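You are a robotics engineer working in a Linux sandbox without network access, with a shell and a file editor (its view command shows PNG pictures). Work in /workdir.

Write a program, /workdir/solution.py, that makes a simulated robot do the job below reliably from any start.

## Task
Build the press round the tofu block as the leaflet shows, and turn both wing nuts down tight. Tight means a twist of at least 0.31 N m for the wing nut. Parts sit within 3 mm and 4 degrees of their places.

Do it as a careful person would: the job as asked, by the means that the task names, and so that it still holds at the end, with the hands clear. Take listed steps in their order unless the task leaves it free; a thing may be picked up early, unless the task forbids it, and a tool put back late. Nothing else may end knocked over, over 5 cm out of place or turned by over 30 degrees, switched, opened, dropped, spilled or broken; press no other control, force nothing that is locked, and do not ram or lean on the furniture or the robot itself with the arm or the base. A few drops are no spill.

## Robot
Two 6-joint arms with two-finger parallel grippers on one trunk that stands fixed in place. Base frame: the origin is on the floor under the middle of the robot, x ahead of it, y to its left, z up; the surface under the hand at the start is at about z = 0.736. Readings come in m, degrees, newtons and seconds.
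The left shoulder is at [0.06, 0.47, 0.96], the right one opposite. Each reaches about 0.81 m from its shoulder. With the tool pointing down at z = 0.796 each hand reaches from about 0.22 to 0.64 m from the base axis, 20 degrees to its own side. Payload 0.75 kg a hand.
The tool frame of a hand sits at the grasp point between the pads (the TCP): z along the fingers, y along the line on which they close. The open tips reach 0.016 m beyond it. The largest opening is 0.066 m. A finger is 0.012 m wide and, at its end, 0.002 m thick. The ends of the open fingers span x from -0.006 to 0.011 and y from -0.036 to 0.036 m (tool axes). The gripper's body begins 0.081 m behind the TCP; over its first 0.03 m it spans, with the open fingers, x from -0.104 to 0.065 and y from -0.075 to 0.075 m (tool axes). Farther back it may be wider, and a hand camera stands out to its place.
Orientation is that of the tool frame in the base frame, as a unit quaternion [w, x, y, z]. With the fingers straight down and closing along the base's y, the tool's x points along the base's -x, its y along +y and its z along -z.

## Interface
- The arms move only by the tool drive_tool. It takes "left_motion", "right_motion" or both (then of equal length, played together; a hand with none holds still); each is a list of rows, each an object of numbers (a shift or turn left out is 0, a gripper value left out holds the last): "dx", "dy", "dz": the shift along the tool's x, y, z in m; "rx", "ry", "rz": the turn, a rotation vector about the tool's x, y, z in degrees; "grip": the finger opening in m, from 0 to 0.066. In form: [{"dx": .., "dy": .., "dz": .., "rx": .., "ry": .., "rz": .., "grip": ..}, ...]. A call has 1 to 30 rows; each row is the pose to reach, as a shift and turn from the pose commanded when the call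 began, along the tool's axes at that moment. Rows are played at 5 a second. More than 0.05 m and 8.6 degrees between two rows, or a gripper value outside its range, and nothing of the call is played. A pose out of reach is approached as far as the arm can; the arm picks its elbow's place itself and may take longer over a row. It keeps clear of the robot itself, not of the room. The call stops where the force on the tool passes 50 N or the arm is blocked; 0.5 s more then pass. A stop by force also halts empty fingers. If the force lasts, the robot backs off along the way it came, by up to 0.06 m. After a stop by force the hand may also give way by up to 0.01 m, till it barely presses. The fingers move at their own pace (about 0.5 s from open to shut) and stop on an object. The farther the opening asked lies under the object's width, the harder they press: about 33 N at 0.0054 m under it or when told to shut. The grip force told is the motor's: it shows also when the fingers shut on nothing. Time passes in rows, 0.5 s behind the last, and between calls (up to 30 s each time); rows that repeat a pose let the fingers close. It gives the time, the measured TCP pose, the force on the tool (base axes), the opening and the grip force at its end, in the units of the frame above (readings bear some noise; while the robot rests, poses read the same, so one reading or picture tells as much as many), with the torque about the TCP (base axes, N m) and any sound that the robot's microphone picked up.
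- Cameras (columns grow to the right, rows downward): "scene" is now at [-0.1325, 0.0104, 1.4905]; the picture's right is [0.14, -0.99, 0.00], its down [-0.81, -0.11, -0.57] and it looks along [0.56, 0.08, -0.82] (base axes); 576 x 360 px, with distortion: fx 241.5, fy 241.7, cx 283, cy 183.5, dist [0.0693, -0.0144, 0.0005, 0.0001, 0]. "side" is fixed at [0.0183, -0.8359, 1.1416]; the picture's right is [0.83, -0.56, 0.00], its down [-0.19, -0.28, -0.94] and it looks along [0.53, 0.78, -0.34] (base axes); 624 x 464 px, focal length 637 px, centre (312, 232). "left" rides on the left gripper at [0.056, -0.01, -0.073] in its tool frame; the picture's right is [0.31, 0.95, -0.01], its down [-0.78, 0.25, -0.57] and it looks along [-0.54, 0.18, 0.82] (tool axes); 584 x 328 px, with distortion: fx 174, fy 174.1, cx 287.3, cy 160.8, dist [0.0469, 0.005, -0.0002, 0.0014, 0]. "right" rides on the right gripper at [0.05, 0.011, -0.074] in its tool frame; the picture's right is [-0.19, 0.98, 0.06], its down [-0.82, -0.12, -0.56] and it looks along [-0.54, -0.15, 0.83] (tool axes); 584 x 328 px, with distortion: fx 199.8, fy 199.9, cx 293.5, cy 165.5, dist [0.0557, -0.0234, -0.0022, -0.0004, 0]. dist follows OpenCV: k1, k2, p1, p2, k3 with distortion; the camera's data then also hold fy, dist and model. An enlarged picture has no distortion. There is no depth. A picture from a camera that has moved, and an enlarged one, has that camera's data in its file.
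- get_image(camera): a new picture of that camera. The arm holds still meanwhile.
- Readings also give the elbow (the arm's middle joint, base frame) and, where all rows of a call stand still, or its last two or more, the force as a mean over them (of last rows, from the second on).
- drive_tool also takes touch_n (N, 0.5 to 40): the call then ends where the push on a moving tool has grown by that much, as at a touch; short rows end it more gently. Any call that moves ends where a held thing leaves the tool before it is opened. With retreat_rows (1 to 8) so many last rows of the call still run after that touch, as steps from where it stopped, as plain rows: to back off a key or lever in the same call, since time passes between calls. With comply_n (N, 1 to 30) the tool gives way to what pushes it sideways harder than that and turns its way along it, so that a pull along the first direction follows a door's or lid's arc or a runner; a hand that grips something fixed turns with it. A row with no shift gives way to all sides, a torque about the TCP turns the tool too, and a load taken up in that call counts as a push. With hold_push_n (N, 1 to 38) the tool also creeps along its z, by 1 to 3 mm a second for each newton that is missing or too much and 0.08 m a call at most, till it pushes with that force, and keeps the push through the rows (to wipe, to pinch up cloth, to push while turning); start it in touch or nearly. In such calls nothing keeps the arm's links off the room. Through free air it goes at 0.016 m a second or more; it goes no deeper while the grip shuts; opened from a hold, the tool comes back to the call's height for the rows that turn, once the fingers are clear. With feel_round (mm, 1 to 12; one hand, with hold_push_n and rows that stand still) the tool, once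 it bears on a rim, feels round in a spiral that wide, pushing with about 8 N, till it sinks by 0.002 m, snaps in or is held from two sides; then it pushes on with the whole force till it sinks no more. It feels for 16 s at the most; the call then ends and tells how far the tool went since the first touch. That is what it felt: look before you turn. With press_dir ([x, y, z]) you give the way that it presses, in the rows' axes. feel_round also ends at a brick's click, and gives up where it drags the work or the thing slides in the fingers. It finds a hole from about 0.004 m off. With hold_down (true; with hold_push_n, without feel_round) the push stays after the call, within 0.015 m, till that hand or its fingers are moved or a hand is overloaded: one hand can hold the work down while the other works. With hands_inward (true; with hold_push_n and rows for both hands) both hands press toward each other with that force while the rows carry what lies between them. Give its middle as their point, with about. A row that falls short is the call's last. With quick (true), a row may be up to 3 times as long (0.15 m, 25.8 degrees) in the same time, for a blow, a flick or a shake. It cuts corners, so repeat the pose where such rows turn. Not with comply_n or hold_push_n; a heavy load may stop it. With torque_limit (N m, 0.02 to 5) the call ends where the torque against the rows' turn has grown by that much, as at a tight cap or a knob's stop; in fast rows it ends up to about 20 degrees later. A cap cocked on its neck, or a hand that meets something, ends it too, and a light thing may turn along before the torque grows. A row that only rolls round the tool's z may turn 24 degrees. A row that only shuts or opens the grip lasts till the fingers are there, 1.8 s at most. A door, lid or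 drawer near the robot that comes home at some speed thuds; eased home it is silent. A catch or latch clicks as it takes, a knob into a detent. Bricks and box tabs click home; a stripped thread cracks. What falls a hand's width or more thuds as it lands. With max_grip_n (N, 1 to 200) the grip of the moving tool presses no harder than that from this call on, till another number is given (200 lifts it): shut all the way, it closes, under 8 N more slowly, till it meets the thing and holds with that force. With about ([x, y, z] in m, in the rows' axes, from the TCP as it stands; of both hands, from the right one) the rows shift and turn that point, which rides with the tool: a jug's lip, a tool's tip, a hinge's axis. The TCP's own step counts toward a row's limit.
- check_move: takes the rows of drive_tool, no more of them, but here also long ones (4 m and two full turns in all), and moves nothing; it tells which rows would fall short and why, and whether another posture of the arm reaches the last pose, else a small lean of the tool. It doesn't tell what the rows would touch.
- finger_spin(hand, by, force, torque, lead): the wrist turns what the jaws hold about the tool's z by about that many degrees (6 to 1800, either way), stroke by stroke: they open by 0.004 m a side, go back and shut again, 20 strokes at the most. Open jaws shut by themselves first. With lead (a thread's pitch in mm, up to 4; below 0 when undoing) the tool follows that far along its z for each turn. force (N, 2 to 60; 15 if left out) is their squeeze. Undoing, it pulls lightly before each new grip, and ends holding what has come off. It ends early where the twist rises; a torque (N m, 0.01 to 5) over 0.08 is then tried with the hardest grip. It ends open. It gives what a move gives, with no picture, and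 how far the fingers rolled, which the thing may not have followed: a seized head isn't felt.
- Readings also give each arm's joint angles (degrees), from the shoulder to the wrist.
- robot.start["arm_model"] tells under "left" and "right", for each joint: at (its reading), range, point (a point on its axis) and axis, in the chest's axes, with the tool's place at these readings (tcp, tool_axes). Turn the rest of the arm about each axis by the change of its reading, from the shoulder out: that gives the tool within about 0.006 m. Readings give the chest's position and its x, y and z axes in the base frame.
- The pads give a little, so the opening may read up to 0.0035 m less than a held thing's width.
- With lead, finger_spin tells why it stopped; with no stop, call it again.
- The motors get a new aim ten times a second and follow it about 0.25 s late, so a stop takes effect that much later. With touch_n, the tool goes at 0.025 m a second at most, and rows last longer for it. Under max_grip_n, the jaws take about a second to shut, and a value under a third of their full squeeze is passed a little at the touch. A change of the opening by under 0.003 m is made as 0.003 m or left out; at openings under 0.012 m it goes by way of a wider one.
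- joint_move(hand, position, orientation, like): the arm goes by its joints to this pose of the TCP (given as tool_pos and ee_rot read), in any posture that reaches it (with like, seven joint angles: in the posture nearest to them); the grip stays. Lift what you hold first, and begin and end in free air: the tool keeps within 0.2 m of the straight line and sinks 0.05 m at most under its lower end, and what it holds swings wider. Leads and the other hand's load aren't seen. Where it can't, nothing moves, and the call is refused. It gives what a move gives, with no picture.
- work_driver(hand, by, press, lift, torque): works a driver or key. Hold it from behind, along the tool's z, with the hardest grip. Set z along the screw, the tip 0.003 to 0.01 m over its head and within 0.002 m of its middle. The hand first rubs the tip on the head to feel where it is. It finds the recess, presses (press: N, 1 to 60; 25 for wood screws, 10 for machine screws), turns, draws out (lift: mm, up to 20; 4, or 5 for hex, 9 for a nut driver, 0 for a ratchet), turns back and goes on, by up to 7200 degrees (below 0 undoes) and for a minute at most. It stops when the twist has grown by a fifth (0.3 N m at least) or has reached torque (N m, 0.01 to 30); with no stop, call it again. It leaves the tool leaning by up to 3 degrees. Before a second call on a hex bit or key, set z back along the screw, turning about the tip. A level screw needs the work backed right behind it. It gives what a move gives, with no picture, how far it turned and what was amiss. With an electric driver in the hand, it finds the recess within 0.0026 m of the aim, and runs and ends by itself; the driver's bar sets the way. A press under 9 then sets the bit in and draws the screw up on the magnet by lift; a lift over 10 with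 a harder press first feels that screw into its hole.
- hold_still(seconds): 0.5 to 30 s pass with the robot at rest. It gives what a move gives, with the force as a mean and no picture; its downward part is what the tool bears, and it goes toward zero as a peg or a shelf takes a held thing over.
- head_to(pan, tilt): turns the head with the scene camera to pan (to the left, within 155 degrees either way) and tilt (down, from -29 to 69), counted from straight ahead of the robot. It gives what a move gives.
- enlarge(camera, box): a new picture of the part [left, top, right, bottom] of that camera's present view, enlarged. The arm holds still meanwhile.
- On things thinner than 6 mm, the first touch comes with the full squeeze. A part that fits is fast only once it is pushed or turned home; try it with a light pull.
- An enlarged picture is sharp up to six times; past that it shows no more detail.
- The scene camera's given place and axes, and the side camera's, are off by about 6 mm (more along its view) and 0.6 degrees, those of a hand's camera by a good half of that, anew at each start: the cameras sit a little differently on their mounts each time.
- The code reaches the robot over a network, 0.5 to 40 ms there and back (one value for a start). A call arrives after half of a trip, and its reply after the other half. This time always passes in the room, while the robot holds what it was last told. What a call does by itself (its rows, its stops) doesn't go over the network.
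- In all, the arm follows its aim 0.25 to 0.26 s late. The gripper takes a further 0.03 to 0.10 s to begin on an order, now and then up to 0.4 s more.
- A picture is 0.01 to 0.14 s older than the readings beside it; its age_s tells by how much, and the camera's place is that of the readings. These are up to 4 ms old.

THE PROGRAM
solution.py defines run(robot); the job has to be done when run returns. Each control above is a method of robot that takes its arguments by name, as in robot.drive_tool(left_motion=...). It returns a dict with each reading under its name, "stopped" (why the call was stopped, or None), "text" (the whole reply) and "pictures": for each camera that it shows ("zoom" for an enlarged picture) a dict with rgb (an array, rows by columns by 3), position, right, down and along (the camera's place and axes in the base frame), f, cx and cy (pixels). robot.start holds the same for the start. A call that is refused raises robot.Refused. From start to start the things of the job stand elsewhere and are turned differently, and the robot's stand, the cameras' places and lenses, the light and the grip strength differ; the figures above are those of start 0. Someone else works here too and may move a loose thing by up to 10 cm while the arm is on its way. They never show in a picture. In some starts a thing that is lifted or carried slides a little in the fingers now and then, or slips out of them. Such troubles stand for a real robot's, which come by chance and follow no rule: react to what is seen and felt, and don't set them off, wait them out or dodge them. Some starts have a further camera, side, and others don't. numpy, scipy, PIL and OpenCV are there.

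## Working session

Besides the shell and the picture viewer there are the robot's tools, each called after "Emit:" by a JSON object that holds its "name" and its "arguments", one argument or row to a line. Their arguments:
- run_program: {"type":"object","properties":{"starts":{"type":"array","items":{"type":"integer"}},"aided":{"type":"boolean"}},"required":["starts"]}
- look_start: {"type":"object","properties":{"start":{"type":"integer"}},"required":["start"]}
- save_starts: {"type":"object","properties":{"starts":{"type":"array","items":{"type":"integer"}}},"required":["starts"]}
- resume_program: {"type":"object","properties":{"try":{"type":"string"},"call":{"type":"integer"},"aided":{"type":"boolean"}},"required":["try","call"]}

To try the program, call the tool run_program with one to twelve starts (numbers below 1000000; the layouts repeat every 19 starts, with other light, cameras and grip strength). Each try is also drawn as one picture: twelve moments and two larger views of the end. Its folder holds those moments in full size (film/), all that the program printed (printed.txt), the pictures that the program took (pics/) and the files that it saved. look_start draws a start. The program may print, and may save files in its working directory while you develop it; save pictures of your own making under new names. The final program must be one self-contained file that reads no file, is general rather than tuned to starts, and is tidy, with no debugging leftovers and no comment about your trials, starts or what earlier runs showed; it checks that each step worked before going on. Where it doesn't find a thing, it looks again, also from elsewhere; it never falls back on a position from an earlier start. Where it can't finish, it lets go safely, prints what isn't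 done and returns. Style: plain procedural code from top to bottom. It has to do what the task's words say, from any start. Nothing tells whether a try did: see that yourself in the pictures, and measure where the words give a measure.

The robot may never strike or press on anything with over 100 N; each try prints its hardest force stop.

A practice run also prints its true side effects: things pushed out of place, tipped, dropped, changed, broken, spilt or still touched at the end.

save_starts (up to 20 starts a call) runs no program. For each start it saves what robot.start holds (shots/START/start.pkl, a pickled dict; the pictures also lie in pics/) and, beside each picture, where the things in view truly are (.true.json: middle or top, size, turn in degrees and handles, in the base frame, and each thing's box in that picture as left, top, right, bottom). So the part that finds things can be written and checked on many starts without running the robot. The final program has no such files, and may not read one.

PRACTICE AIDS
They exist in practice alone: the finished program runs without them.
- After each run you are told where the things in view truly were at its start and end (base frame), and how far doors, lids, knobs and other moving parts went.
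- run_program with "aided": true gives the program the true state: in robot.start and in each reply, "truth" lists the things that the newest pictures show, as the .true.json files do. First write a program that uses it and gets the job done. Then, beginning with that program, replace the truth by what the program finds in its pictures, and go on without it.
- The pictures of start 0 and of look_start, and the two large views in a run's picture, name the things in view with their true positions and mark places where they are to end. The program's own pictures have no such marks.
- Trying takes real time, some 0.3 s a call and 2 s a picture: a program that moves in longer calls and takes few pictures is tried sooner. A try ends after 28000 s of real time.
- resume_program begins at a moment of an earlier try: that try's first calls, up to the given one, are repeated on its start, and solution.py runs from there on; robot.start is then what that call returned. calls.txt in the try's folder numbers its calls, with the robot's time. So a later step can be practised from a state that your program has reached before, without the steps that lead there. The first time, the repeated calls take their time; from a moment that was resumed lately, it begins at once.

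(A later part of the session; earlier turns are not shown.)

```bash
cd /workdir && cat src/h_plan.py && cat ed.py && cat s.py
```

```text
# ---------------------------------------------------------------- choosing grips and ways

# Ways to pinch a part, in mm: turns of the closing line, width, places along and across that line, heights of the
# fingertips, top of the faces.
PINCHES = {"tofu": [([0], 50, 0, (0, 10, 20, 32, 44), (12, 15, 22), 38)],
           "dish": [([90], 3, 71, (0, 12, 24), (6, 7.5), 12), ([0], 3, 39, (0, 28, 56), (6, 7.5), 12)],
           "narrow side": [([0], 12, 0, (0, 20, 40, 52), (7, 11), 20), ([90], 11.25, 79.4, (0,), (12.5, 14), 20)],
           "wide end": [([0], 12, 0, (0, 10, 20, 47), (26, 32), 40)],
           "wide side": [([0], 12, 0, (0, 20, 40, 52), (25, 30, 32), 40)],
           "narrow end": [([0], 12, 0, (0, 10, 20, 47), (7, 11), 20)],
           "plate": [([0], 24, 0, (0, 14, 27), (17, 22, 25), 33)],
           "bar": [([0], 28, 0, (0, 20, 45, 80, 108), (5, 9, 12), 18)],
           "collar": [(range(0, 180, 15), 21, 0, (0,), (4, 6), 10)],
           "nut": [([-20, 0, 20], 16, 0, (0,), (4, 6), 10), ([90], WING_SPAN, 0, (0,), (9,), 20),
                   ([0], WING, 0, (15, 17), (11,), 19)]}
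# Ways to pinch a part that has fallen over, from any side: closing line, width, and x, y and z of the middle.
FALLEN_PINCHES = {"tofu": [(Y, 50, (0,), 0, (20,)), (Z, 40, (0,), 10, (20,))],
                  "narrow side": [(X, 11.25, (79.4,), 0, (15, 16.5)), (Y, 12, (0, 40), 0, (4, 10)),
                                  (Z, 20, (0, 40), 0, (10,))],
                  "wide end": [(X, 11.25, (47.4,), 0, (3.5, 5, 35, 36.5)), (Y, 12, (0, 20), 0, (10, 30)),
                               (Z, 40, (0, 20), 0, (20,))],
                  "wide side": [(X, 11.25, (79.4,), 0, (3.5, 5, 35, 36.5)), (Y, 12, (0, 40), 0, (10, 30)),
                                (Z, 40, (0, 40), 0, (20,))],
                  "narrow end": [(Y, 12, (20,), 0, (10,)), (Z, 20, (18,), 0, (10,))],
                  "plate": [(Y, 55, (0, 20), 0, (6,)), (Y, 24, (0, 20), 0, (23,)), (Z, 12, (0, 20), 19, (6,))],
                  "bar": [(Y, 28, (0, 45), 0, (9,)), (Z, 18, (0, 45), 5, (9,))],
                  "collar": [(X, 21, (0,), 0, (5,)), (Z, 10, (0,), 0, (5,))],
                  "nut": [(X, WING_SPAN, (0,), 0, (11.5, 14))]}
# By how many degrees a part may lean when it is let go, and still come to stand.
RIGHTING = {"tofu": 46, "narrow side": 12, "wide end": 7, "wide side": 7, "narrow end": 12, "plate": 55, "bar": 50,
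            "collar": 50, "nut": 38}
TILTS, LEANS = (0, 12, 24, 34, 42, 48), (0, 7, 15, 22, 29, 36, 42)
SAFE_OFFSET = {"tofu": 12, "plate": 25}
FINGERTIP = np.r_[2.7, 0, TIP] * MM


def both_signs(values):
    return sorted({sign * value for value in values for sign in (-1, 1)})


def combinations(*choices):
    return np.array(list(itertools.product(*choices)), float).T


def pinch_poses(tips, spin, tilt, lean, flip):
    """Tool poses with the fingertips at these points, tilted about the closing line and leaning across it."""
    poses = np.tile(np.eye(4), (len(spin), 1, 1))
    poses[:, :3, :3] = (Rotation.from_euler("ZYX", np.c_[spin, 180 + tilt, lean] * DEG)
                        * Rotation.from_rotvec(np.outer(flip * DEG, Z))).as_matrix()
    poses[:, :3, 3] = tips
    return poses @ shift(-FINGERTIP)


def fallen(part):
    return part["pose"][2, 2] < 0.9


def slant_costs(tools, most=52):
    slant = np.arccos(np.clip(-tools[..., 2, 2], -1, 1)) / DEG
    return np.where(slant < most, 0.3 * (slant / 45) ** 2 + 2 * ramp(slant, 40, 52) ** 2, np.inf)


def upright_grips(part, spins, width, aside, places, heights, top):
    """Grips from above on a standing part. A board that is pinched askew settles square."""
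    kind, size, safe = part["kind"], part["shape"]["size"], SAFE_OFFSET.get(part["kind"], 45)
    side, place, tilt, lean, spin, height, flip = combinations(
        *(both_signs(values) for values in ((aside,), places, TILTS, LEANS if len(places) > 1 else (0,))),
        spins, heights, (0, 180))
    tips = Rotation.from_rotvec(np.outer(spin * DEG, Z)).apply(np.c_[place, side, height]) * size
    depth = top - height - width / 2 * abs(np.tan(lean * DEG)) * np.cos(tilt * DEG) + 5 * abs(np.sin(tilt * DEG))
    cost = (0.6 * (tilt / 45) ** 2 + (lean / 10) ** 2 + np.minimum((place / safe) ** 2, 1.5)
            + 0.05 * (height - heights[0]) + np.where(depth > 1, 6 * ramp(depth, 6, 1) ** 2, np.inf))
    balanced = (abs(place) < 1.2 * safe) & (kind != "dish") & ((lean == 0) | (kind != "tofu"))
    coaxial = shift(X * FINGERTIP * (width == WING_SPAN))
    return dict(pose=pinch_poses(tips, spin, tilt, lean, flip) @ coaxial,
                settled=pinch_poses(tips, spin, tilt, lean * (width not in (BOARD, WING)), flip) @ coaxial,
                placing=(tilt == 0) & (width == WING_SPAN) if kind == "nut" else balanced & (abs(lean) < 10),
                balanced=balanced, width=np.full(len(cost), width * size), depth=depth * size, cost=cost)


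def fallen_grips(part, line, width, places, aside, heights):
    size = part["shape"]["size"]
    *middle, tilt, lean, beyond, flip = combinations(
        both_signs(places), both_signs([aside]), heights, range(0, 360, 5), [0] if line[0] else both_signs(LEANS[::2]),
        (0, 2, 4), (0, 180))
    poses = turn(np.cross(Y, line) * 90 * DEG) @ pinch_poses(0, 0 * tilt, tilt, lean, flip)
    poses[:, :3, 3] += (np.transpose(middle) + poses[:, :3, 2] * (beyond - width * abs(lean) / 120)[:, None]) * size
    cost = slant_costs(part["pose"] @ poses) + 0.1 * (4 - beyond) + abs(middle[0]) / 150 + (lean / 12) ** 2
    return dict(pose=poses, settled=poses, placing=cost < 0, balanced=lean == 0, width=np.full(len(cost), width * size),
                depth=np.full(len(cost), 0.01), cost=cost)


def grips_on(cell, part):
    """Poses of the tool in the part's frame, with their widths and costs. One that has failed before costs more."""
    pinches, maker = (FALLEN_PINCHES, fallen_grips) if fallen(part) else (PINCHES, upright_grips)
    families = [maker(part, *pinch) for pinch in pinches[part["kind"]]]
    grips = {name: np.concatenate([family[name] for family in families]) for name in families[0]}
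    return ranked(grips, sum(0.6 * (abs(grips["pose"] - pose).max((1, 2)) < 0.05)
                             for kind, pose in cell["failed grips"] if kind == part["kind"]))


def subset(grips, which):
    return {name: values[which] for name, values in grips.items()}


def ranked(grips, extra):
    """The grips with that much more cost, the cheapest first and without those that can't be."""
    costs = grips["cost"] + extra
    return subset(dict(grips, cost=costs), np.argsort(costs)[:np.isfinite(costs).sum()])


def obstacles(cell, *but):
    """What a hand has to keep clear of. Guards keep it well off the tofu's top and out from under the bar."""
    guards = [dict(shape=cell["shapes"][part["kind"] + " guard"], pose=part["pose"])
              for part in cell["built"] if part["kind"] in ("tofu", "bar") and not among(part, but)]
    return [body for body in cell["parts"] + cell["fixtures"] if not among(body, but)] + guards


def reach_costs(arm, poses):
    joints = joints_for(arm, poses)
    costs = (ramp(joints[..., 2], 55 * DEG, 26 * DEG) ** 2 + ramp(joints[..., 4], 35 * DEG, 14 * DEG) ** 2
             + ramp(abs(joints[..., 5]), 150 * DEG, 168 * DEG) + 0.5 * ramp(joints[..., 1], 66 * DEG, 69 * DEG))
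    return np.where(within_limits(joints), costs, np.inf)


def room_costs(arm, poses, openings, bodies, wanted):
    """What it costs that the hand has less than the wanted room; room under the fingertips counts threefold."""
    rooms = np.zeros(len(poses))
    for opening in np.unique(openings):
        own = poses[openings == opening]
        shape = gripper_shape(min(opening, OPEN), arm["mount"][:3, 3])
        room = gaps(shape, own, bodies, wanted)
        tight = (room > 0) & (room < wanted)
        room[tight] = np.minimum(3 * room[tight], gaps(shape, shift(Z * 4 * MM) @ own[tight], bodies, wanted))
        rooms[openings == opening] = np.minimum(room, 3 * (lowest(shape, own) - TABLE))
    return np.where(rooms > 0, 4 * ramp(rooms, wanted, 0) ** 2, np.inf)


def hand_costs(arm, poses, openings, bodies, wanted, hover=HOVER):
    """How hard it is for the arm to come down to these poses with the wanted room round its hand; inf if it can't."""
    costs = np.maximum(reach_costs(arm, poses), reach_costs(arm, shift(Z * hover) @ poses))
    reached = np.isfinite(costs)
    costs[reached] += room_costs(arm, poses[reached], np.broadcast_to(openings, costs.shape)[reached], bodies, wanted)
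    return costs


def openings_for(widths):
    return np.clip(widths + np.c_[[26, 16, 8]] * MM, 0.013, OPEN)


def pick_options(cell, arm, part, grips):
    """The grips by which the arm can take the part, each with its opening, the best first."""
    bodies = obstacles(cell, part) if part["kind"] == "dish" else obstacles(cell)
    openings = openings_for(grips["width"])
    costs = np.array([hand_costs(arm, part["pose"] @ grips["pose"], opening, bodies, 7 * MM) for opening in openings])
    return ranked(dict(grips, opening=np.choose(costs.argmin(0), openings)), costs.min(0))


def place_costs(cell, arm, part, aims, tools, widths):
    """For each aim (a pose for the part, and how far above it must hover) and grip, how hard it is to get there."""
    return np.array([hand_costs(arm, aim["pose"] @ tools, widths + 4 * MM, obstacles(cell, part), 5 * MM, aim["hover"])
                     for aim in aims])


def placing_grips(cell, arm, part, aims, grips):
    """The grips by which the arm can put the part in, the best first. It may swing a little between the fingers."""
    grips = subset(grips, grips["placing"])
    tools, firsts, same = np.unique(grips["settled"], axis=0, return_index=True, return_inverse=True)
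    costs = [place_costs(cell, arm, part, aims, tools @ turn(Y * swing * DEG, FINGERTIP), grips["width"][firsts]).min(0)
             for swing in (0, -3, 3)]
    return ranked(grips, (costs[0] + np.isinf(costs[1:]).sum(0))[same.ravel()])


def rest_options(arm, part, tools, widths, slant=52):
    """Ways to leave the part on the table, and what each costs with each grip. Under 10, it comes to stand.

    A narrow end that lies flat can only be stood up by way of its end; what is upside down is first tipped over.
    """
    kind, shares = part["kind"], np.linspace(0, 1, 5)
    rests = [(0, RIGHTING[kind] * share + over, 1.5 * share ** 2)
             for share in shares for over in {0, -180 * (kind in REVERSIBLE)}]
    rests += [(90, 0, 10)] * (kind == "narrow end") + [(0, 90, 20), (0, 125, 30), (0, 140, 30)]
    pitch, roll, cost = np.r_[rests, np.multiply(rests, [-1, -1, 1])].T
    poses = lying_poses(part["shape"], np.c_[np.zeros((len(cost), 4)), pitch, roll] * DEG)
    costs = [slant_costs(pose @ tools, slant) + room_costs(arm, pose @ tools, widths + 0.01, [], 7 * MM) for pose in poses]
    return poses, cost[:, None] + costs


def righting_grips(arm, part, grips):
    """The grips that bring a fallen part nearest to standing, the best first."""
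    grips = subset(grips, grips["balanced"])
    costs = rest_options(arm, part, grips["pose"], grips["width"])[1].min(0)
    costs -= (costs + room_costs(arm, part["pose"] @ grips["pose"], grips["width"] + 0.01, [part], MM)).min(initial=99)
    return ranked(grips, np.where(costs < 6, costs.clip(0), np.inf))


def free_motions(cell, group, keep_clear=()):
    """Motions over the table that would leave these parts at a free spot."""
    origin = group[0]["pose"][:3, 3]
    places = np.mgrid[0.28:0.66:0.025, -0.55:0.56:0.025, 0:1].reshape(3, -1).T + Z * origin[2]
    turns = [turn(Z * yaw * DEG, origin) for yaw in range(-90, 91, 15)]
    places = places[np.linalg.norm(places - origin, axis=1) < (0.75 if group[0]["kind"] == "nut" else 0.3)]
    motions = np.array([shift(place - origin) @ yaw for place in places for yaw in turns])
    for part in group:
        spots = motions @ part["pose"]
        far = (spots[:, 0, :3] @ part["shape"]["corners"].T).max(1) + spots[:, 0, 3]
        motions = motions[(far < 0.68) & (gaps(part["shape"], spots, obstacles(cell, *group) + list(keep_clear)) > 0.02)]
    return motions


def slide_track(origin, motions):
    """The motions on the way to these, for a slide in which the origin goes straight."""
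    start = shift(origin)
    return np.array([[twist(whole * share, origin) for share in np.linspace(0, 1, 9)[1:]]
                     for whole in (difference(start, motion @ start) for motion in motions)]).reshape(-1, 8, 4, 4)


def staging_plan(cell, group, motions, onward):
    """The best way to give the parts one of these motions by the last of them; onward is what each motion costs."""
    best, part = dict(cost=np.inf), group[-1]
    origin, others = group[0]["pose"][:3, 3], obstacles(cell, *group)
    shifts = (motions @ np.r_[origin, 1])[:, :3] - origin
    costs = onward + 3 * np.linalg.norm(shifts, axis=1) + 0.5 * (1 - motions[:, 0, 0])
    good = np.argsort(costs)[:600]
    tracks, costs = slide_track(origin, motions[good]) @ part["pose"], costs[good]
    room = gaps(part["shape"], tracks.reshape(-1, 4, 4), others).reshape(-1, 8)
    slides = room.min(1, initial=1) > min(8 * MM, gaps(part["shape"], [part["pose"]], others)[0])
    for arm in cell["arms"] if len(good) else []:
        options = pick_options(cell, arm, part, grips_on(cell, part))
        for grip in (subset(options, number) for number in range(min(len(options["cost"]), 80))):
            tools = tracks @ [between(grip["pose"], grip["settled"], share) for share in np.linspace(0, 1, 9)[1:]]
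            totals = grip["cost"] + costs + np.where(slides, 0, 0.7 if grip["balanced"] else np.inf)
            few = np.argsort(totals + reach_costs(arm, tools[:, -1]))[:8]
            if totals[few].min() < best["cost"]:
                on_way = hand_costs(arm, tools[few].reshape(-1, 4, 4), grip["opening"], others, 7 * MM).reshape(-1, 8)
                sliding_too = slides[few] & (on_way.max(1) < on_way[:, -1] + 1 + grip["cost"])
                totals = grip["cost"] + costs[few] + np.where(
                    sliding_too, on_way.max(1), on_way[:, -1] + (0.7 if grip["balanced"] else np.inf))
                if totals.min() < best["cost"]:
                    best = dict(cost=totals.min(), arm=arm, part=part, grip=grip, group=group,
                                slide=sliding_too[totals.argmin()], tools=tools[few[totals.argmin()]],
                                spot=tracks[few[totals.argmin()], -1])
    return best


def with_dish(cell, part):
    """The part, and its dish if it lies on one."""
    return [part] + [dish for dish in parts_of(cell, "dish")
                     if part["kind"] == "tofu" and length(centre_of(dish) - centre_of(part)) < 0.04]


def retake_costs(arm, part, grips, motions, others):
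    """For each motion of the part, how hard it would be afterwards to take it by the best of these grips."""
    result = np.full(len(motions), np.inf)
    for number in range(min(len(grips["cost"]), 12)):
        tool, openings = part["pose"] @ grips["pose"][number], openings_for(grips["width"][number])[:, 0]
        cost = grips["cost"][number] + room_costs(arm, np.array([tool] * 3), openings, [part], 7 * MM).min()
        open_yet = result > cost + reach_costs(arm, motions @ tool) + 0.3
        result[open_yet] = np.minimum(result[open_yet],
                                      cost + hand_costs(arm, motions[open_yet] @ tool, openings[0], others, 0.015))
    return result


def plan_transfer(cell, part, aims):
    """How to take the part: to one of its aims or to stand it up, or first to a spot where it can be gripped better."""
    group, grips = with_dish(cell, part), grips_on(cell, part)
    placings = [(arm, righting_grips(arm, part, grips) if fallen(part) else placing_grips(cell, arm, part, aims, grips))
                for arm in cell["arms"]]
    plans = [dict(cost=np.inf)]
    for arm, placing in placings:
        options = pick_options(cell, arm, part, placing)
        plans += [dict(cost=cost, arm=arm, part=part, grip=subset(options, 0)) for cost in options["cost"][:1]]
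    detour = 2 if part["kind"] == "tofu" else 1.2
    if cheapest(plans)["cost"] > detour:
        motions = free_motions(cell, group)
        onward = [retake_costs(arm, part, placing, motions, obstacles(cell, *group)) for arm, placing in placings]
        plans.append(staging_plan(cell, group, motions, detour + np.min(onward, 0)))
        if cheapest(plans)["cost"] > 8:
            above = motions @ shift(part["pose"][:3, 3] + Z * HOVER) @ turn(Y * np.pi)
            onward = np.min([reach_costs(arm, above) for arm in cell["arms"]], 0)
            onward[np.linalg.norm((above - part["pose"])[:, :2, 3], axis=1) < 0.05] = np.inf
            plans.append(staging_plan(cell, group, motions, 8 + onward))
            plans += [drag_plan(cell, hard) for hard in group if hard["kind"] != "tofu"]
    return cheapest(plans)


def touch_poses(arm, spot, beyond=0):
    """Tool poses, reaching out from the shoulder, in which the shut fingers lie on that spot and so many mm beyond."""
    bearing = np.arctan2(*(spot - arm["shoulder"])[1::-1]) / DEG
    spin, tilt, flip = combinations(bearing + np.r_[-25, 0, 25], (10, 18, 25, 32, 39, 45, 52, 58), (0, 180))
    poses = pinch_poses(spot, spin, -tilt, 0 * tilt, flip) @ shift(Z * beyond * MM)
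    poses[:, :3, 3] += poses[:, :3, 0] * np.where(poses[:, 2:3, 0] > 0, 5 + 0.37 * beyond, -5 - 0.2 * beyond) * MM
    return poses


def drag_plan(cell, part):
    """How to draw a part nearer without tipping it, with the shut fingers laid over a far edge of its top."""
    plans, others, shape = [], obstacles(cell, part), part["shape"]
    normals = unit(shape["face1"] + shape["face2"]) @ part["pose"][:3, :3].T
    edges = carry_points(part["pose"], shape["core"]) + shape["radius"][:, None] * normals
    feet = edges[edges[:, 2] < edges[:, 2].min() + MM]
    for arm in cell["arms"]:
        inward = unit((arm["shoulder"] - centre_of(part)) * [1, 1, 0])
        steadiness = ((feet @ inward).max() - edges @ inward) / (edges[:, 2] - feet[0, 2] + 2 * MM)
        merits = normals @ (Z - inward) * (shape["trust"] == 1) * ramp(steadiness, 0.3, 1.1)
        spots = edges[merits >= 0.93 * merits.max()]
        for spot, aside in itertools.product(spots[len(spots) // 28::len(spots) // 14 + 1], (-30, 0, 30)):
            tools = touch_poses(arm, spot, 9)
            motion = shift(carry_points(turn(Z * aside * DEG), 0.06 * inward))
            costs = (hand_costs(arm, shift(Z * 6 * MM) @ tools, 0.0, others + [part], 4 * MM, 0.01)
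                     + hand_costs(arm, motion @ tools, 0.0, others, 7 * MM, 0.015)) / 2
            costs += 9 + 3 * tools[:, 2, 2] + 0.3 * tools[:, 2, 0] + abs(aside) / 40
            costs += 4 * ramp(gaps(shape, [motion @ part["pose"]], others), 0.015, 0)
            plans.append(dict(cost=costs.min(), arm=arm, part=part, tool=tools[costs.argmin()], drag=motion))
    return cheapest(plans)


def cheapest(plans):
    return min(plans, key=lambda plan: plan["cost"], default=dict(cost=np.inf))


def raised(arm, joints, level):
    """The joints with the tool lifted to that height over the table, drawn in where the reach needs it."""
    pose = shift(Z * max(0, TABLE + level - true_pose(arm, joints)[2, 3])) @ arm_frames(arm, joints)[-1]
    wrist = carry_points(pose, -HAND * Z) - arm["shoulder"]
    excess = max(0, length(wrist[:2]) - np.sqrt(0.601 ** 2 - wrist[2] ** 2))
    return np.clip(solve_joints(arm, shift(-unit(wrist * [1, 1, 0]) * excess) @ pose), LOWEST, HIGHEST)


def clear_path(cell, arm, goal):
    """The lowest way to these joints on which the hand and its load keep clear of everything."""
    hand = gripper_shape(max(arm["opening"], arm["grip"]), arm["mount"][:3, 3])
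    loads = [(hand, np.eye(4))] + ([(arm["held"]["shape"], arm["hold"])] if arm["held"] else [])
    bodies = obstacles(cell, arm["held"])
    for level in np.arange(0.03, 0.31, 0.03):
        path = [raised(arm, arm["joints"], level), raised(arm, goal, level), goal]
        poses = np.array([true_pose(arm, joints) for joints in np.linspace(path[0], path[1], 30)])
        if all(min(gaps(shape, poses @ hold, bodies).min(), lowest(shape, poses @ hold).min() - TABLE) > 0.014
               for shape, hold in loads):
            break
    return path


def travel(cell, arm, goal):
    follow(cell, [(arm, clear_path(cell, arm, goal))], 0.02 if arm["held"] else 0.03)
    forget_error(arm, LOCAL)


def parked_joints(arm):
    return solve_joints(arm, shift((0.26, 0.62 * np.sign(arm["shoulder"][1]), TABLE + 0.28)) @ turn(Y * np.pi))


def park(cell, *but):
    """Takes the arms out of the head's view and out of each other's way."""
    for arm in cell["arms"]:
        if not among(arm, but) and length(arm["joints"] - parked_joints(arm)) > 10 * DEG:
            travel(cell, arm, parked_joints(arm))


def sub(f,a,b,n=1):
    import glob
    f=glob.glob('/workdir/src/'+f+'*')[0] if len(f)==1 else f
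    s=open(f).read(); assert a in s,(f,a); assert n==0 or s.count(a)==1,(f,a,s.count(a)); open(f,'w').write(s.replace(a,b))
def func(f,name,new):
    import glob,re
    f=glob.glob('/workdir/src/'+f+'*')[0] if len(f)==1 else f
    s=open(f).read(); m=re.search(r'^def %s\(.*?\n(?=\n\n|\n?\Z)'%name,s,re.S|re.M); assert m,(f,name)
    open(f,'w').write(s[:m.start()]+new.strip('\n')+'\n'+s[m.end():] if new else s[:m.start()]+s[m.end()+2:])
T0=time.time(); _do_step=do_step; _run=run
def do_step(cell,*a):
    if time.time()-T0>5400: raise RuntimeError("dev time")
    _do_step(cell,*a); save(cell)
def run(robot):
    import traceback
    ROB[0]=Log(robot)
    try: _run(ROB[0]); truth(CELL[0],say)
    except Exception as e: print(traceback.format_exc()); say('EXC',repr(e)[:200])
    T=[l for l in open('out.txt') if l.startswith(('Trouble','Not done','The press'))]
    say('built',len(CELL[0]['built']),'real %.0f'%(time.time()-T0),*[l.strip()[:70] for l in T[-7:]])
```

```bash
cd /workdir && cat src/f_motion.py src/i_steps.py
```

```text
# ---------------------------------------------------------------- moving the arms
# A joint comes to rest short of its command, by an amount that depends on the way it went. The command leads by that.

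SIDES = ("left", "right")
OPEN, HOVER = 0.066, 0.035
WEIGHTS = {"tofu": 2.5, "plate": 0.8, "bar": 0.8, "wide side": 0.5, "wide end": 0.3, "narrow side": 0.25}


def new_arm(start, side):
    model = start["arm_model"][side]
    chest = shift(start["chest position"])
    chest[:3, :3] = np.transpose(start["chest axes"])
    tool = shift(model["tcp"])
    tool[:3, :3] = Rotation.from_matrix(np.transpose(model["tool_axes"])).as_matrix()
    arm = dict(side=side, shoulder=carry_points(chest, model["point"][1]), error=0 * ERROR_SPREAD,
               doubt=np.diag(ERROR_SPREAD ** 2), mount=inverse(chest @ tool) @ camera_pose(start["pictures"][side]),
               grey=table_grey(start["pictures"][side]), learned=np.zeros((2, 6)), grip=OPEN, held=None)
    note_readings(arm, start)
    return arm


def note_readings(arm, reply):
    side = arm["side"]
    arm["angles"] = reply[side + "_joint angles"]
    sense = -1 if side == "left" else 1
    joints = np.delete(arm["angles"], 2) * [sense, 1, 1, sense, 1, sense] * DEG
    frames = arm_frames(arm, joints)
    place = frames[-1, :3, 3]
    rates = np.cross(np.einsum("nij,nj->ni", frames[:-1, :3, :3], JOINT_AXES), place - frames[:-1, :3, 3]).T
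    arm["joints"] = joints + np.linalg.pinv(rates) @ (reply[side + "_tool_pos"] - place)
    arm["opening"] = reply[side + "_width"]
    arm["twist"] = float(frames[-1, :3, 2] @ reply[side + "_ft_torque"])


def leads(arm, joints):
    """By how much the command must lead each joint when it falls (first row) and when it grows (second row)."""
    forearm = FOREARM * np.sin(joints[1] + joints[2])
    radius = UPPER_ARM * np.sin(joints[1] + UPPER_ARM_LEAN) + forearm
    usual = [[-0.3, -4.2 * radius, -3.3 * forearm, -0.07, -0.3, -0.2], [0.3, -0.45, -0.1, 0.07, -0.15, 0.2]]
    weight = WEIGHTS.get(arm["held"]["kind"], 0) if arm["held"] else 0
    return (usual - 0.4 * weight * np.r_[0, radius, forearm, 0, 0, 0]) * DEG + arm["learned"]


def take_command(cell, arm):
    """Commands the arm to stay where it is, so that its command is known."""
    arm["command"] = arm["joints"] + leads(arm, arm["joints"]).mean(0)
    pose = arm_frames(arm, arm["command"])[-1]
    orientation = np.roll(Rotation.from_matrix(pose[:3, :3]).as_quat(), 1)
    try:
        note_readings(arm, cell["robot"].joint_move(hand=arm["side"], position=pose[:3, 3].tolist(),
                                                    orientation=orientation.tolist(), like=arm["angles"]))
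    except cell["robot"].Refused:
        arm["command"] = arm["joints"]


def play(cell, tracks, **options):
    """Plays rows of joint commands, given as (arm, rows) for one arm or both. Rows that are too long are split."""
    tracks = [(arm, np.r_[[arm["command"]], commands]) for arm, commands in tracks]
    marks = np.r_[0, np.cumsum(np.ceil(np.max([row_counts(arm, commands, 0.048) for arm, commands in tracks], 0)))]
    for first in range(1, int(marks[-1]) + 1, 30):
        motions = {}
        for arm, commands in tracks:
            origin = inverse(arm_frames(arm, arm["command"])[-1])
            motions[arm["side"] + "_motion"] = rows = []
            for command in interpolate(np.arange(first, marks[-1] + 1)[:30], marks, commands):
                step = origin @ arm_frames(arm, command)[-1]
                values = np.r_[step[:3, 3], turn_vector(step) / DEG, arm["grip"]]
                rows.append(dict(zip(("dx", "dy", "dz", "rx", "ry", "rz", "grip"), values.tolist())))
                arm["command"] = command
        reply = cell["robot"].drive_tool(**motions, **options)
        for arm in cell["arms"]:
            note_readings(arm, reply)
        if reply["stopped"] or "out of reach" in reply["text"]:
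            for arm in cell["arms"]:
                take_command(cell, arm)
            raise Failed(reply["stopped"] or "a hand could not reach its aim")


def row_counts(arm, path, pace):
    """How many rows each leg of a joint path takes at so many metres a row. A hand that only rolls may go faster."""
    poses = [arm_frames(arm, joints)[-1] for joints in path]
    steps = np.array([difference(a, b) for a, b in zip(poses, poses[1:])])
    fastest = 7.5 * DEG + 0.2 * pace if np.ptp(path[:, :5], axis=0).any() else 20 * DEG
    turns = np.linalg.norm(steps[:, 3:], axis=1) / min(fastest, pace / 0.12)
    return np.maximum(np.linalg.norm(steps[:, :3], axis=1) / pace, turns) + 1e-6


def follow(cell, paths, pace, learn=True):
    """Moves through joint readings, given as (arm, path) for one arm or both, easing in and out."""
    legs = len(paths[0][1])
    marks = np.linspace(0, legs, legs * int(np.ceil(16 / legs)) + 1)
    fine = [interpolate(marks, np.arange(legs + 1), np.r_[[arm["joints"]], path]) for arm, path in paths]
    counts = np.max([row_counts(arm, path, pace) for (arm, _), path in zip(paths, fine)], 0)
    rows = int(counts.sum() + 3)
    speeds = np.minimum(np.minimum(np.arange(rows), np.arange(rows)[::-1]) + 1, 3)
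    progress = np.r_[0, np.cumsum(speeds)] / speeds.sum() * counts.sum()
    tracks, ways = [], []
    for (arm, _), path in zip(paths, fine):
        aims = interpolate(progress, np.r_[0, np.cumsum(counts)], path)
        commands, way = [arm["command"]], np.zeros(6)
        for before, aim in zip(aims, aims[1:]):
            way = np.where(abs(aim - before) > 1e-7, np.sign(aim - before), way)
            commands.append(np.where(way == 0, commands[-1], aim + np.choose(way > 0, leads(arm, aim))))
        tracks.append((arm, commands[1:] + commands[-1:] * 2))
        ways.append(way)
    play(cell, tracks)
    if learn:
        for (arm, _), path, way in zip(paths, fine, ways):
            short = np.clip(path[-1] - arm["joints"], -DEG, DEG) * (way != 0)
            gain = 0.3 + np.r_[0.4, 0.4, 0.3, 0, 0, 0.15] * [way < 0, way > 0]
            arm["learned"] = np.clip(arm["learned"] + gain * short, -2 * DEG, 2 * DEG)


def straight_path(arm, goal):
    pose = hand_pose(arm)
    path = joints_for(arm, np.array([between(pose, goal, share) for share in np.linspace(0, 1, 9)[1:]]))
    path[:, 5] = np.unwrap(np.r_[arm["joints"][5], path[:, 5]])[1:]
    return np.clip(path, LOWEST - 0.7 * DEG, HIGHEST + 0.7 * DEG)


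def move_straight(cell, arm, goal, pace):
    follow(cell, [(arm, straight_path(arm, goal))], pace)


def rise(cell, arm):
    move_straight(cell, arm, shift(Z * HOVER) @ hand_pose(arm), 8 * MM)


def set_grip(cell, arm, opening, force=200):
    """Moves the fingers. A gentle squeeze is built up slowly, which takes some seconds."""
    arm["grip"] = float(np.clip(opening, 0, OPEN))
    for limit in [5] * 4 + [force] * 3 if force < 15 else [force]:
        play(cell, [(arm, [arm["command"]] * 4)], max_grip_n=limit)
        print('      grip', arm["opening"] / MM, cell["robot"].last[arm["side"] + "_gripper_force"]) if force < 15 else None


def weighed_misses(pose, goal, points):
    """How far points that ride with the tool are from their goals; height and slant count less than the rest."""
    shifts = (carry_points(goal, points) - carry_points(pose, points)) * [1, 1, 0.3]
    return np.r_[shifts.ravel() / np.sqrt(len(points)), 0.02 * difference(pose, goal)[3:]]


def step_to(cell, arm, goal, points, in_air=True, press=0.0):
    """A short, exact move of points that ride with the tool. Stiff joints stay still where the wrist can make up.

    press is how much farther down the shoulder alone is sent. A stiff joint that sticks is eased, lest it slip later.
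    """
    joints = joints_for(arm, goal)
    joints[5] = arm["joints"][5] + wrap(joints[5] - arm["joints"][5])
    limited = np.clip(joints, LOWEST - 0.7 * DEG, HIGHEST + 0.7 * DEG)
    still = abs(limited - arm["joints"]) < np.r_[(0.15, 0, 0.7) if in_air else (0.4, 0, 1.9), 0, 0, 0] * DEG
    free = ~still & (limited == joints)
    joints = np.where(still, arm["joints"], limited)
    misses = [weighed_misses(true_pose(arm, joints + 1e-5 * way), goal, points) for way in np.eye(7, 6)]
    joints[free] += np.linalg.lstsq((misses[6] - np.array(misses[:6])[free]).T / 1e-5, misses[6])[0]
    joints[1] += press / length((goal[:3, 3] - arm["shoulder"])[:2])
    if abs(joints[1] - arm["joints"][1]) < 0.07 * DEG:
        joints[1] = arm["joints"][1]
    follow(cell, [(arm, [joints])], 4 * MM, in_air)
    stuck = (joints - arm["joints"]) * ~still * [1, 0, 1, 0, 0, 0]
    if not in_air and abs(stuck).max() > 0.3 * DEG:
        play(cell, [(arm, [arm["command"] - stuck])])


def level_misses(arm, goal, points, change=0):
    return (carry_points(goal, points) - carry_points(true_pose(arm, arm["joints"] + change), points))[:, :2]


def steer(cell, arm, goal, points, keep, radius=0.0):
    """Brings points that ride with the tool over their goals by the wrist alone, by way of a circle if it has a radius.

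    keep is the share of the joints' strain that is kept up against friction. With none, the wrist goes slack while
    the arm presses on.
    """
    misses = np.array([level_misses(arm, goal, points, 1e-5 * way).ravel() for way in np.eye(7, 6)[3:]])
    circle = np.r_[ring_ways(10 if radius else 1) * radius, np.zeros((2, 3))][:, :2]
    changes = (misses[3] + np.tile(circle, len(points))) @ np.linalg.pinv((misses[3] - misses[:3]) / 1e-5, 0.05)
    strain = np.clip(arm["command"] - arm["joints"], -DEG, DEG)
    eased = arm["joints"] + keep * strain + (1 - keep) * leads(arm, arm["joints"]).mean(0)
    play(cell, [(arm, np.r_[(eased if keep else arm["command"])[:3], eased[3:]] + np.c_[0 * changes, changes])])


def centre(cell, arm, goal, points, tolerance, keep):
    for _ in range(8):
        print('      centre', difference(goal, hand_pose(arm)) / U6, '%.1f' % (np.linalg.norm(level_misses(arm, goal, points), axis=1).max() / MM))
        if np.linalg.norm(level_misses(arm, goal, points), axis=1).max() < tolerance:
            return
        steer(cell, arm, goal, points, keep)


def height_over(arm, goal, points):
    return (carry_points(hand_pose(arm), points) - carry_points(goal, points))[:, 2].mean()


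def line_up(cell, arm, goal, points, tolerance, in_air=True):
    for _ in range(3):
        step_to(cell, arm, goal, points, in_air)
        if -1.5 * MM < height_over(arm, goal, points) < 2.5 * MM:
            break
    centre(cell, arm, goal, points, tolerance, 0.5)


def sink(cell, arm, goal, points, lowest_height=0.5 * MM):
    """Goes down till the points are that high over their goals or meet a light resistance. Gives their height."""
    wanted = height = height_over(arm, goal, points)
    while height > lowest_height and height - wanted < 3 * MM:
        wanted, likely = min(wanted, height + 1.2 * MM) - 2.2 * MM, height - 1.2 * MM
        step_to(cell, arm, shift(Z * likely) @ goal, points, False, likely - wanted)
        height = height_over(arm, goal, points)
        print('      sink %.1f' % (wanted / MM), difference(goal, hand_pose(arm)) / U6)
    return height


# ---------------------------------------------------------------- taking a part and setting it down

def grip_force(cell, part):
    """The tofu is held gently, and a little harder after each grip on it that failed."""
    failures = sum(kind == "tofu" for kind, _ in cell["failed grips"])
    return min(9 + 1.5 * failures, 12) if part["kind"] == "tofu" else 200


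def part_ends(part):
    return np.array([-X, X]) * 0.8 * part["shape"]["corners"][:, 0].max()


def load_ends(arm):
    return carry_points(arm["hold"], part_ends(arm["held"]))


def see_load(cell, arm, factor=1):
    """Sees how the load sits in the fingers now; factor widens the search. Tells whether it was seen.

    How far off a small part is hardly shows, so it is taken to slide mainly along the fingers.
    """
    part, tool = arm["held"], hand_pose(arm)
    if part["kind"] == "tofu":
        part["shape"] = finished(tofu_shape(np.clip(arm["opening"] / cell["size"], 40, 50)), cell["size"])
    part["pose"] = tool @ arm["hold"]
    sideways = 1.5 * MM if part["shape"]["span"] > 0.03 else 0.25 * MM * factor
    spread = factor * np.r_[sideways, 0.5 * MM, 1.5 * MM, 1 * DEG, 2.5 * DEG, 0.7 * DEG]
    seen = arm["opening"] > 1.5 * MM and look(cell, arm, part, spread, tool[:3, :3], carry_points(tool, Z * 0.012))
    arm["hold"] = inverse(hand_pose(arm)) @ part["pose"]
    return seen


def look_at_lying(cell, arm, part):
    """Sees where a part lies. Its turn doesn't show if it is round, and is then left as it was."""
    before, shape = dict(part), part["shape"]
    spread, axes = np.r_[3 * MM, 3 * MM, 0, 0, 0, 3 * DEG], part["pose"][:3, :3]
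    if axes[2, 2] < 1 - 1e-9:
        spread = np.r_[1, 1, 1, 1 / shape["top"], 1 / shape["span"], 1 / shape["span"]] * 1.5 * MM
    if not look(cell, arm, part, spread, axes):
        raise Failed(f"the {part['kind']} is not where it was")
    if part["kind"] == "collar":
        part["pose"] = part["pose"] @ turn(Z * yaw_of(inverse(part["pose"]) @ before["pose"]))
    if length(centre_of(part) - centre_of(before)) > 0.01:
        raise Failed(f"the {part['kind']} has been moved")


def close_round(cell, arm, part, grip, force):
    """Comes down from above the part and shuts the fingers on it."""
    goal, tips = part["pose"] @ grip["pose"], FINGERTIP + np.array([-Y, Y]) * grip["opening"] / 2
    for tolerance in (2.8 * MM, 4 * MM):
        line_up(cell, arm, shift(Z * min(grip["depth"] + 8 * MM, HOVER - 3 * MM)) @ goal, tips, 1.5 * MM)
        step_to(cell, arm, shift(Z * 5 * MM) @ goal, tips)
        sink(cell, arm, goal, tips, 1.2 * MM)
        centre(cell, arm, goal, tips, 1.2 * MM, 0.5)
        miss = difference(hand_pose(arm), goal)
        if length(miss[:3]) < tolerance:
            break
    else:
        raise Failed(f"the fingers did not get round the {part['kind']}")
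    set_grip(cell, arm, 0, force)
    print('   pick miss', miss / U6, 'opening', arm["opening"] / MM, 'of', grip["width"] / MM)
    if arm["opening"] < 0.8 * grip["width"] - 4 * MM:
        raise Failed(f"the fingers missed the {part['kind']}")
    arm.update(held=part, hold=inverse(hand_pose(arm)) @ part["pose"], taken_from=part["pose"])


def take_hold(cell, arm, part, grip, force):
    park(cell, arm)
    arm["grip"], cell["last grips"] = grip["opening"], [(part, grip["pose"])]
    travel(cell, arm, joints_for(arm, shift(Z * HOVER) @ part["pose"] @ grip["pose"]))
    look_at_lying(cell, arm, part)
    if not len(pick_options(cell, arm, part, subset(grip, None))["cost"]):
        raise Failed(f"the {part['kind']} has shifted")
    close_round(cell, arm, part, grip, force)


def check_load(cell, arm, factor=1):
    """Looks at the load, and fails if it has slid so far that the fingers barely have it."""
    if not see_load(cell, arm, factor):
        raise Failed(f"the {arm['held']['kind']} is not seen in the fingers")
    if carry_points(arm["taken_from"] @ inverse(arm["hold"]), FINGERTIP)[2] > arm["shallowest"]:
        raise Failed(f"the {arm['held']['kind']} has slid in the fingers")


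def pick_up(cell, arm, part, grip):
    take_hold(cell, arm, part, grip, grip_force(cell, part))
    arm["hold"] = inverse(grip["settled"]) @ grip["pose"] @ arm["hold"]
    arm["shallowest"] = carry_points(part["pose"] @ grip["pose"], FINGERTIP)[2] + 0.5 * grip["depth"] + 2 * MM
    rise(cell, arm)
    forget_error(arm, LOCAL, 3)
    check_load(cell, arm, 2)


def let_go(cell, arm, hover=HOVER):
    """Stops pressing, opens the fingers as far as there is room, and draws them off along their faces."""
    part, pose = arm["held"], hand_pose(arm)
    slack = np.minimum(arm["command"], arm["joints"] + leads(arm, arm["joints"]).mean(0))
    play(cell, [(arm, [np.where(np.arange(6) == 1, slack, arm["command"])])])
    if part:
        part.update(pose=pose @ arm["hold"], shape=cell["shapes"].get(part["kind"], part["shape"]))
    openings = np.clip(arm["opening"] + np.r_[9, 26, 16, 12, 7] * MM, 0.013, OPEN)
    set_grip(cell, arm, openings[room_costs(arm, np.array([pose] * 5), openings, obstacles(cell), 0.012).argmin()])
    arm["held"] = None
    print('      opened', arm['opening'] / MM)
    move_straight(cell, arm, shift(hover * (Z - pose[2, 1] * pose[:3, 1])) @ pose, 5 * MM)
    forget_error(arm, LOCAL, 3)


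def set_down(cell, arm, spot):
    travel(cell, arm, np.clip(joints_for(arm, shift(Z * HOVER) @ spot @ inverse(arm["hold"])), LOWEST, HIGHEST))
    see_load(cell, arm, 2)
    goal, ends = spot @ inverse(arm["hold"]), load_ends(arm)
    line_up(cell, arm, shift(Z * 8 * MM) @ goal, ends, 2 * MM)
    sink(cell, arm, goal, ends, 0)
    let_go(cell, arm)


def free_spot(cell, arm, near):
    """Where to leave the load near that pose, the tofu on its dish, and whether it comes to stand there."""
    part, tool, best = arm["held"], inverse(arm["hold"]), (np.inf, arm["taken_from"], False)
    rests, extras = rest_options(arm, part, tool[None], np.array([arm["opening"]]), 65)
    for (extra, rest), yaw in itertools.product(sorted(zip(extras[:, 0], rests), key=lambda pair: pair[0]), (0, np.pi)):
        if extra + 2 < best[0]:
            part["pose"] = level_pose(np.r_[near[:2, 3], 0], yaw_of(near) + yaw) @ rest
            on_dish = [dish["pose"] @ level_pose(Z * (DISH_FLOOR * MM - TABLE), yaw) @ rest
                       for dish in parts_of(cell, "dish") if part["kind"] == "tofu"]
            spots = np.reshape(on_dish + list(free_motions(cell, [part]) @ part["pose"]), (-1, 4, 4))
            costs = extra + hand_costs(arm, spots @ tool, arm["opening"] + 0.01, obstacles(cell, part), 7 * MM)
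            costs[1:] += 20 * len(on_dish)
            costs += np.linalg.norm((spots - near)[:, :2, ::3], axis=1) @ [0.3, 3] * (10 if near[2, 2] > 0.9 else 1)
            best = min([best] + [(cost, spot, extra < 10) for cost, spot in zip(costs, spots)], key=lambda one: one[0])
    print('   spot', best[0], best[2], (best[1][:3, 3] - Z * TABLE) / MM, Rotation.from_matrix(best[1][:3, :3]).as_euler('ZYX') / DEG)
    return best[1:]


def put_away(cell, arm, near):
    part = arm["held"]
    spot, stands = free_spot(cell, arm, near)
    set_down(cell, arm, spot)
    if stands:
        spot = level_pose(np.r_[spot[:2, 3], lowest(part["shape"], spot)], yaw_of(spot))
    part["pose"] = shift((centre_of(part) - centre_of(dict(part, pose=spot))) * [1, 1, 0]) @ spot


def stage(cell, plan):
    """Slides or carries a part to another spot on the table."""
    arm, part, grip, spot = plan["arm"], plan["part"], plan["grip"], plan["spot"]
    if plan["slide"]:
        take_hold(cell, arm, part, grip, min(grip_force(cell, part), 20))
        part.setdefault("home", part["pose"])
        offsets = [inverse(part["pose"]) @ other["pose"] for other in plan["group"]]
        follow(cell, [(arm, joints_for(arm, shift(Z * MM) @ plan["tools"]))], 6 * MM, False)
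        let_go(cell, arm)
        set_poses(plan["group"], twist(difference(spot, part["pose"]) * [1, 1, 0, 0, 0, 1], spot[:3, 3]) @ spot @ offsets)
    else:
        pick_up(cell, arm, part, grip)
        put_away(cell, arm, spot)
    review(cell)


def press_on(cell, arm, part, tool):
    """Presses the shut fingertips on the part, in that pose of the tool."""
    park(cell, arm)
    arm["grip"], touch = 0.0, inverse(part["pose"]) @ tool
    cell["last grips"] = [(part, touch)]
    travel(cell, arm, joints_for(arm, shift(Z * 0.015) @ tool))
    look_at_lying(cell, arm, part)
    goal = part["pose"] @ touch
    line_up(cell, arm, shift(Z * 7 * MM) @ goal, [FINGERTIP], 1.5 * MM)
    sink(cell, arm, goal, [FINGERTIP], -2 * MM)
    step_to(cell, arm, hand_pose(arm), [FINGERTIP], False, 0.027 * length((goal[:3, 3] - arm["shoulder"])[:2]) ** 2)
    print('   pressing', difference(goal, hand_pose(arm)) / U6, cell['robot'].last[arm['side'] + '_contact_force'])


def drag(cell, plan):
    arm, part = plan["arm"], plan["part"]
    press_on(cell, arm, part, plan["tool"])
    path = straight_path(arm, plan["drag"] @ hand_pose(arm))
    follow(cell, [(arm, path + np.eye(6)[1] * 1.2 * DEG)], 4 * MM, False)
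    part["pose"] = plan["drag"] @ part["pose"]
    rise(cell, arm)
    review(cell)
```

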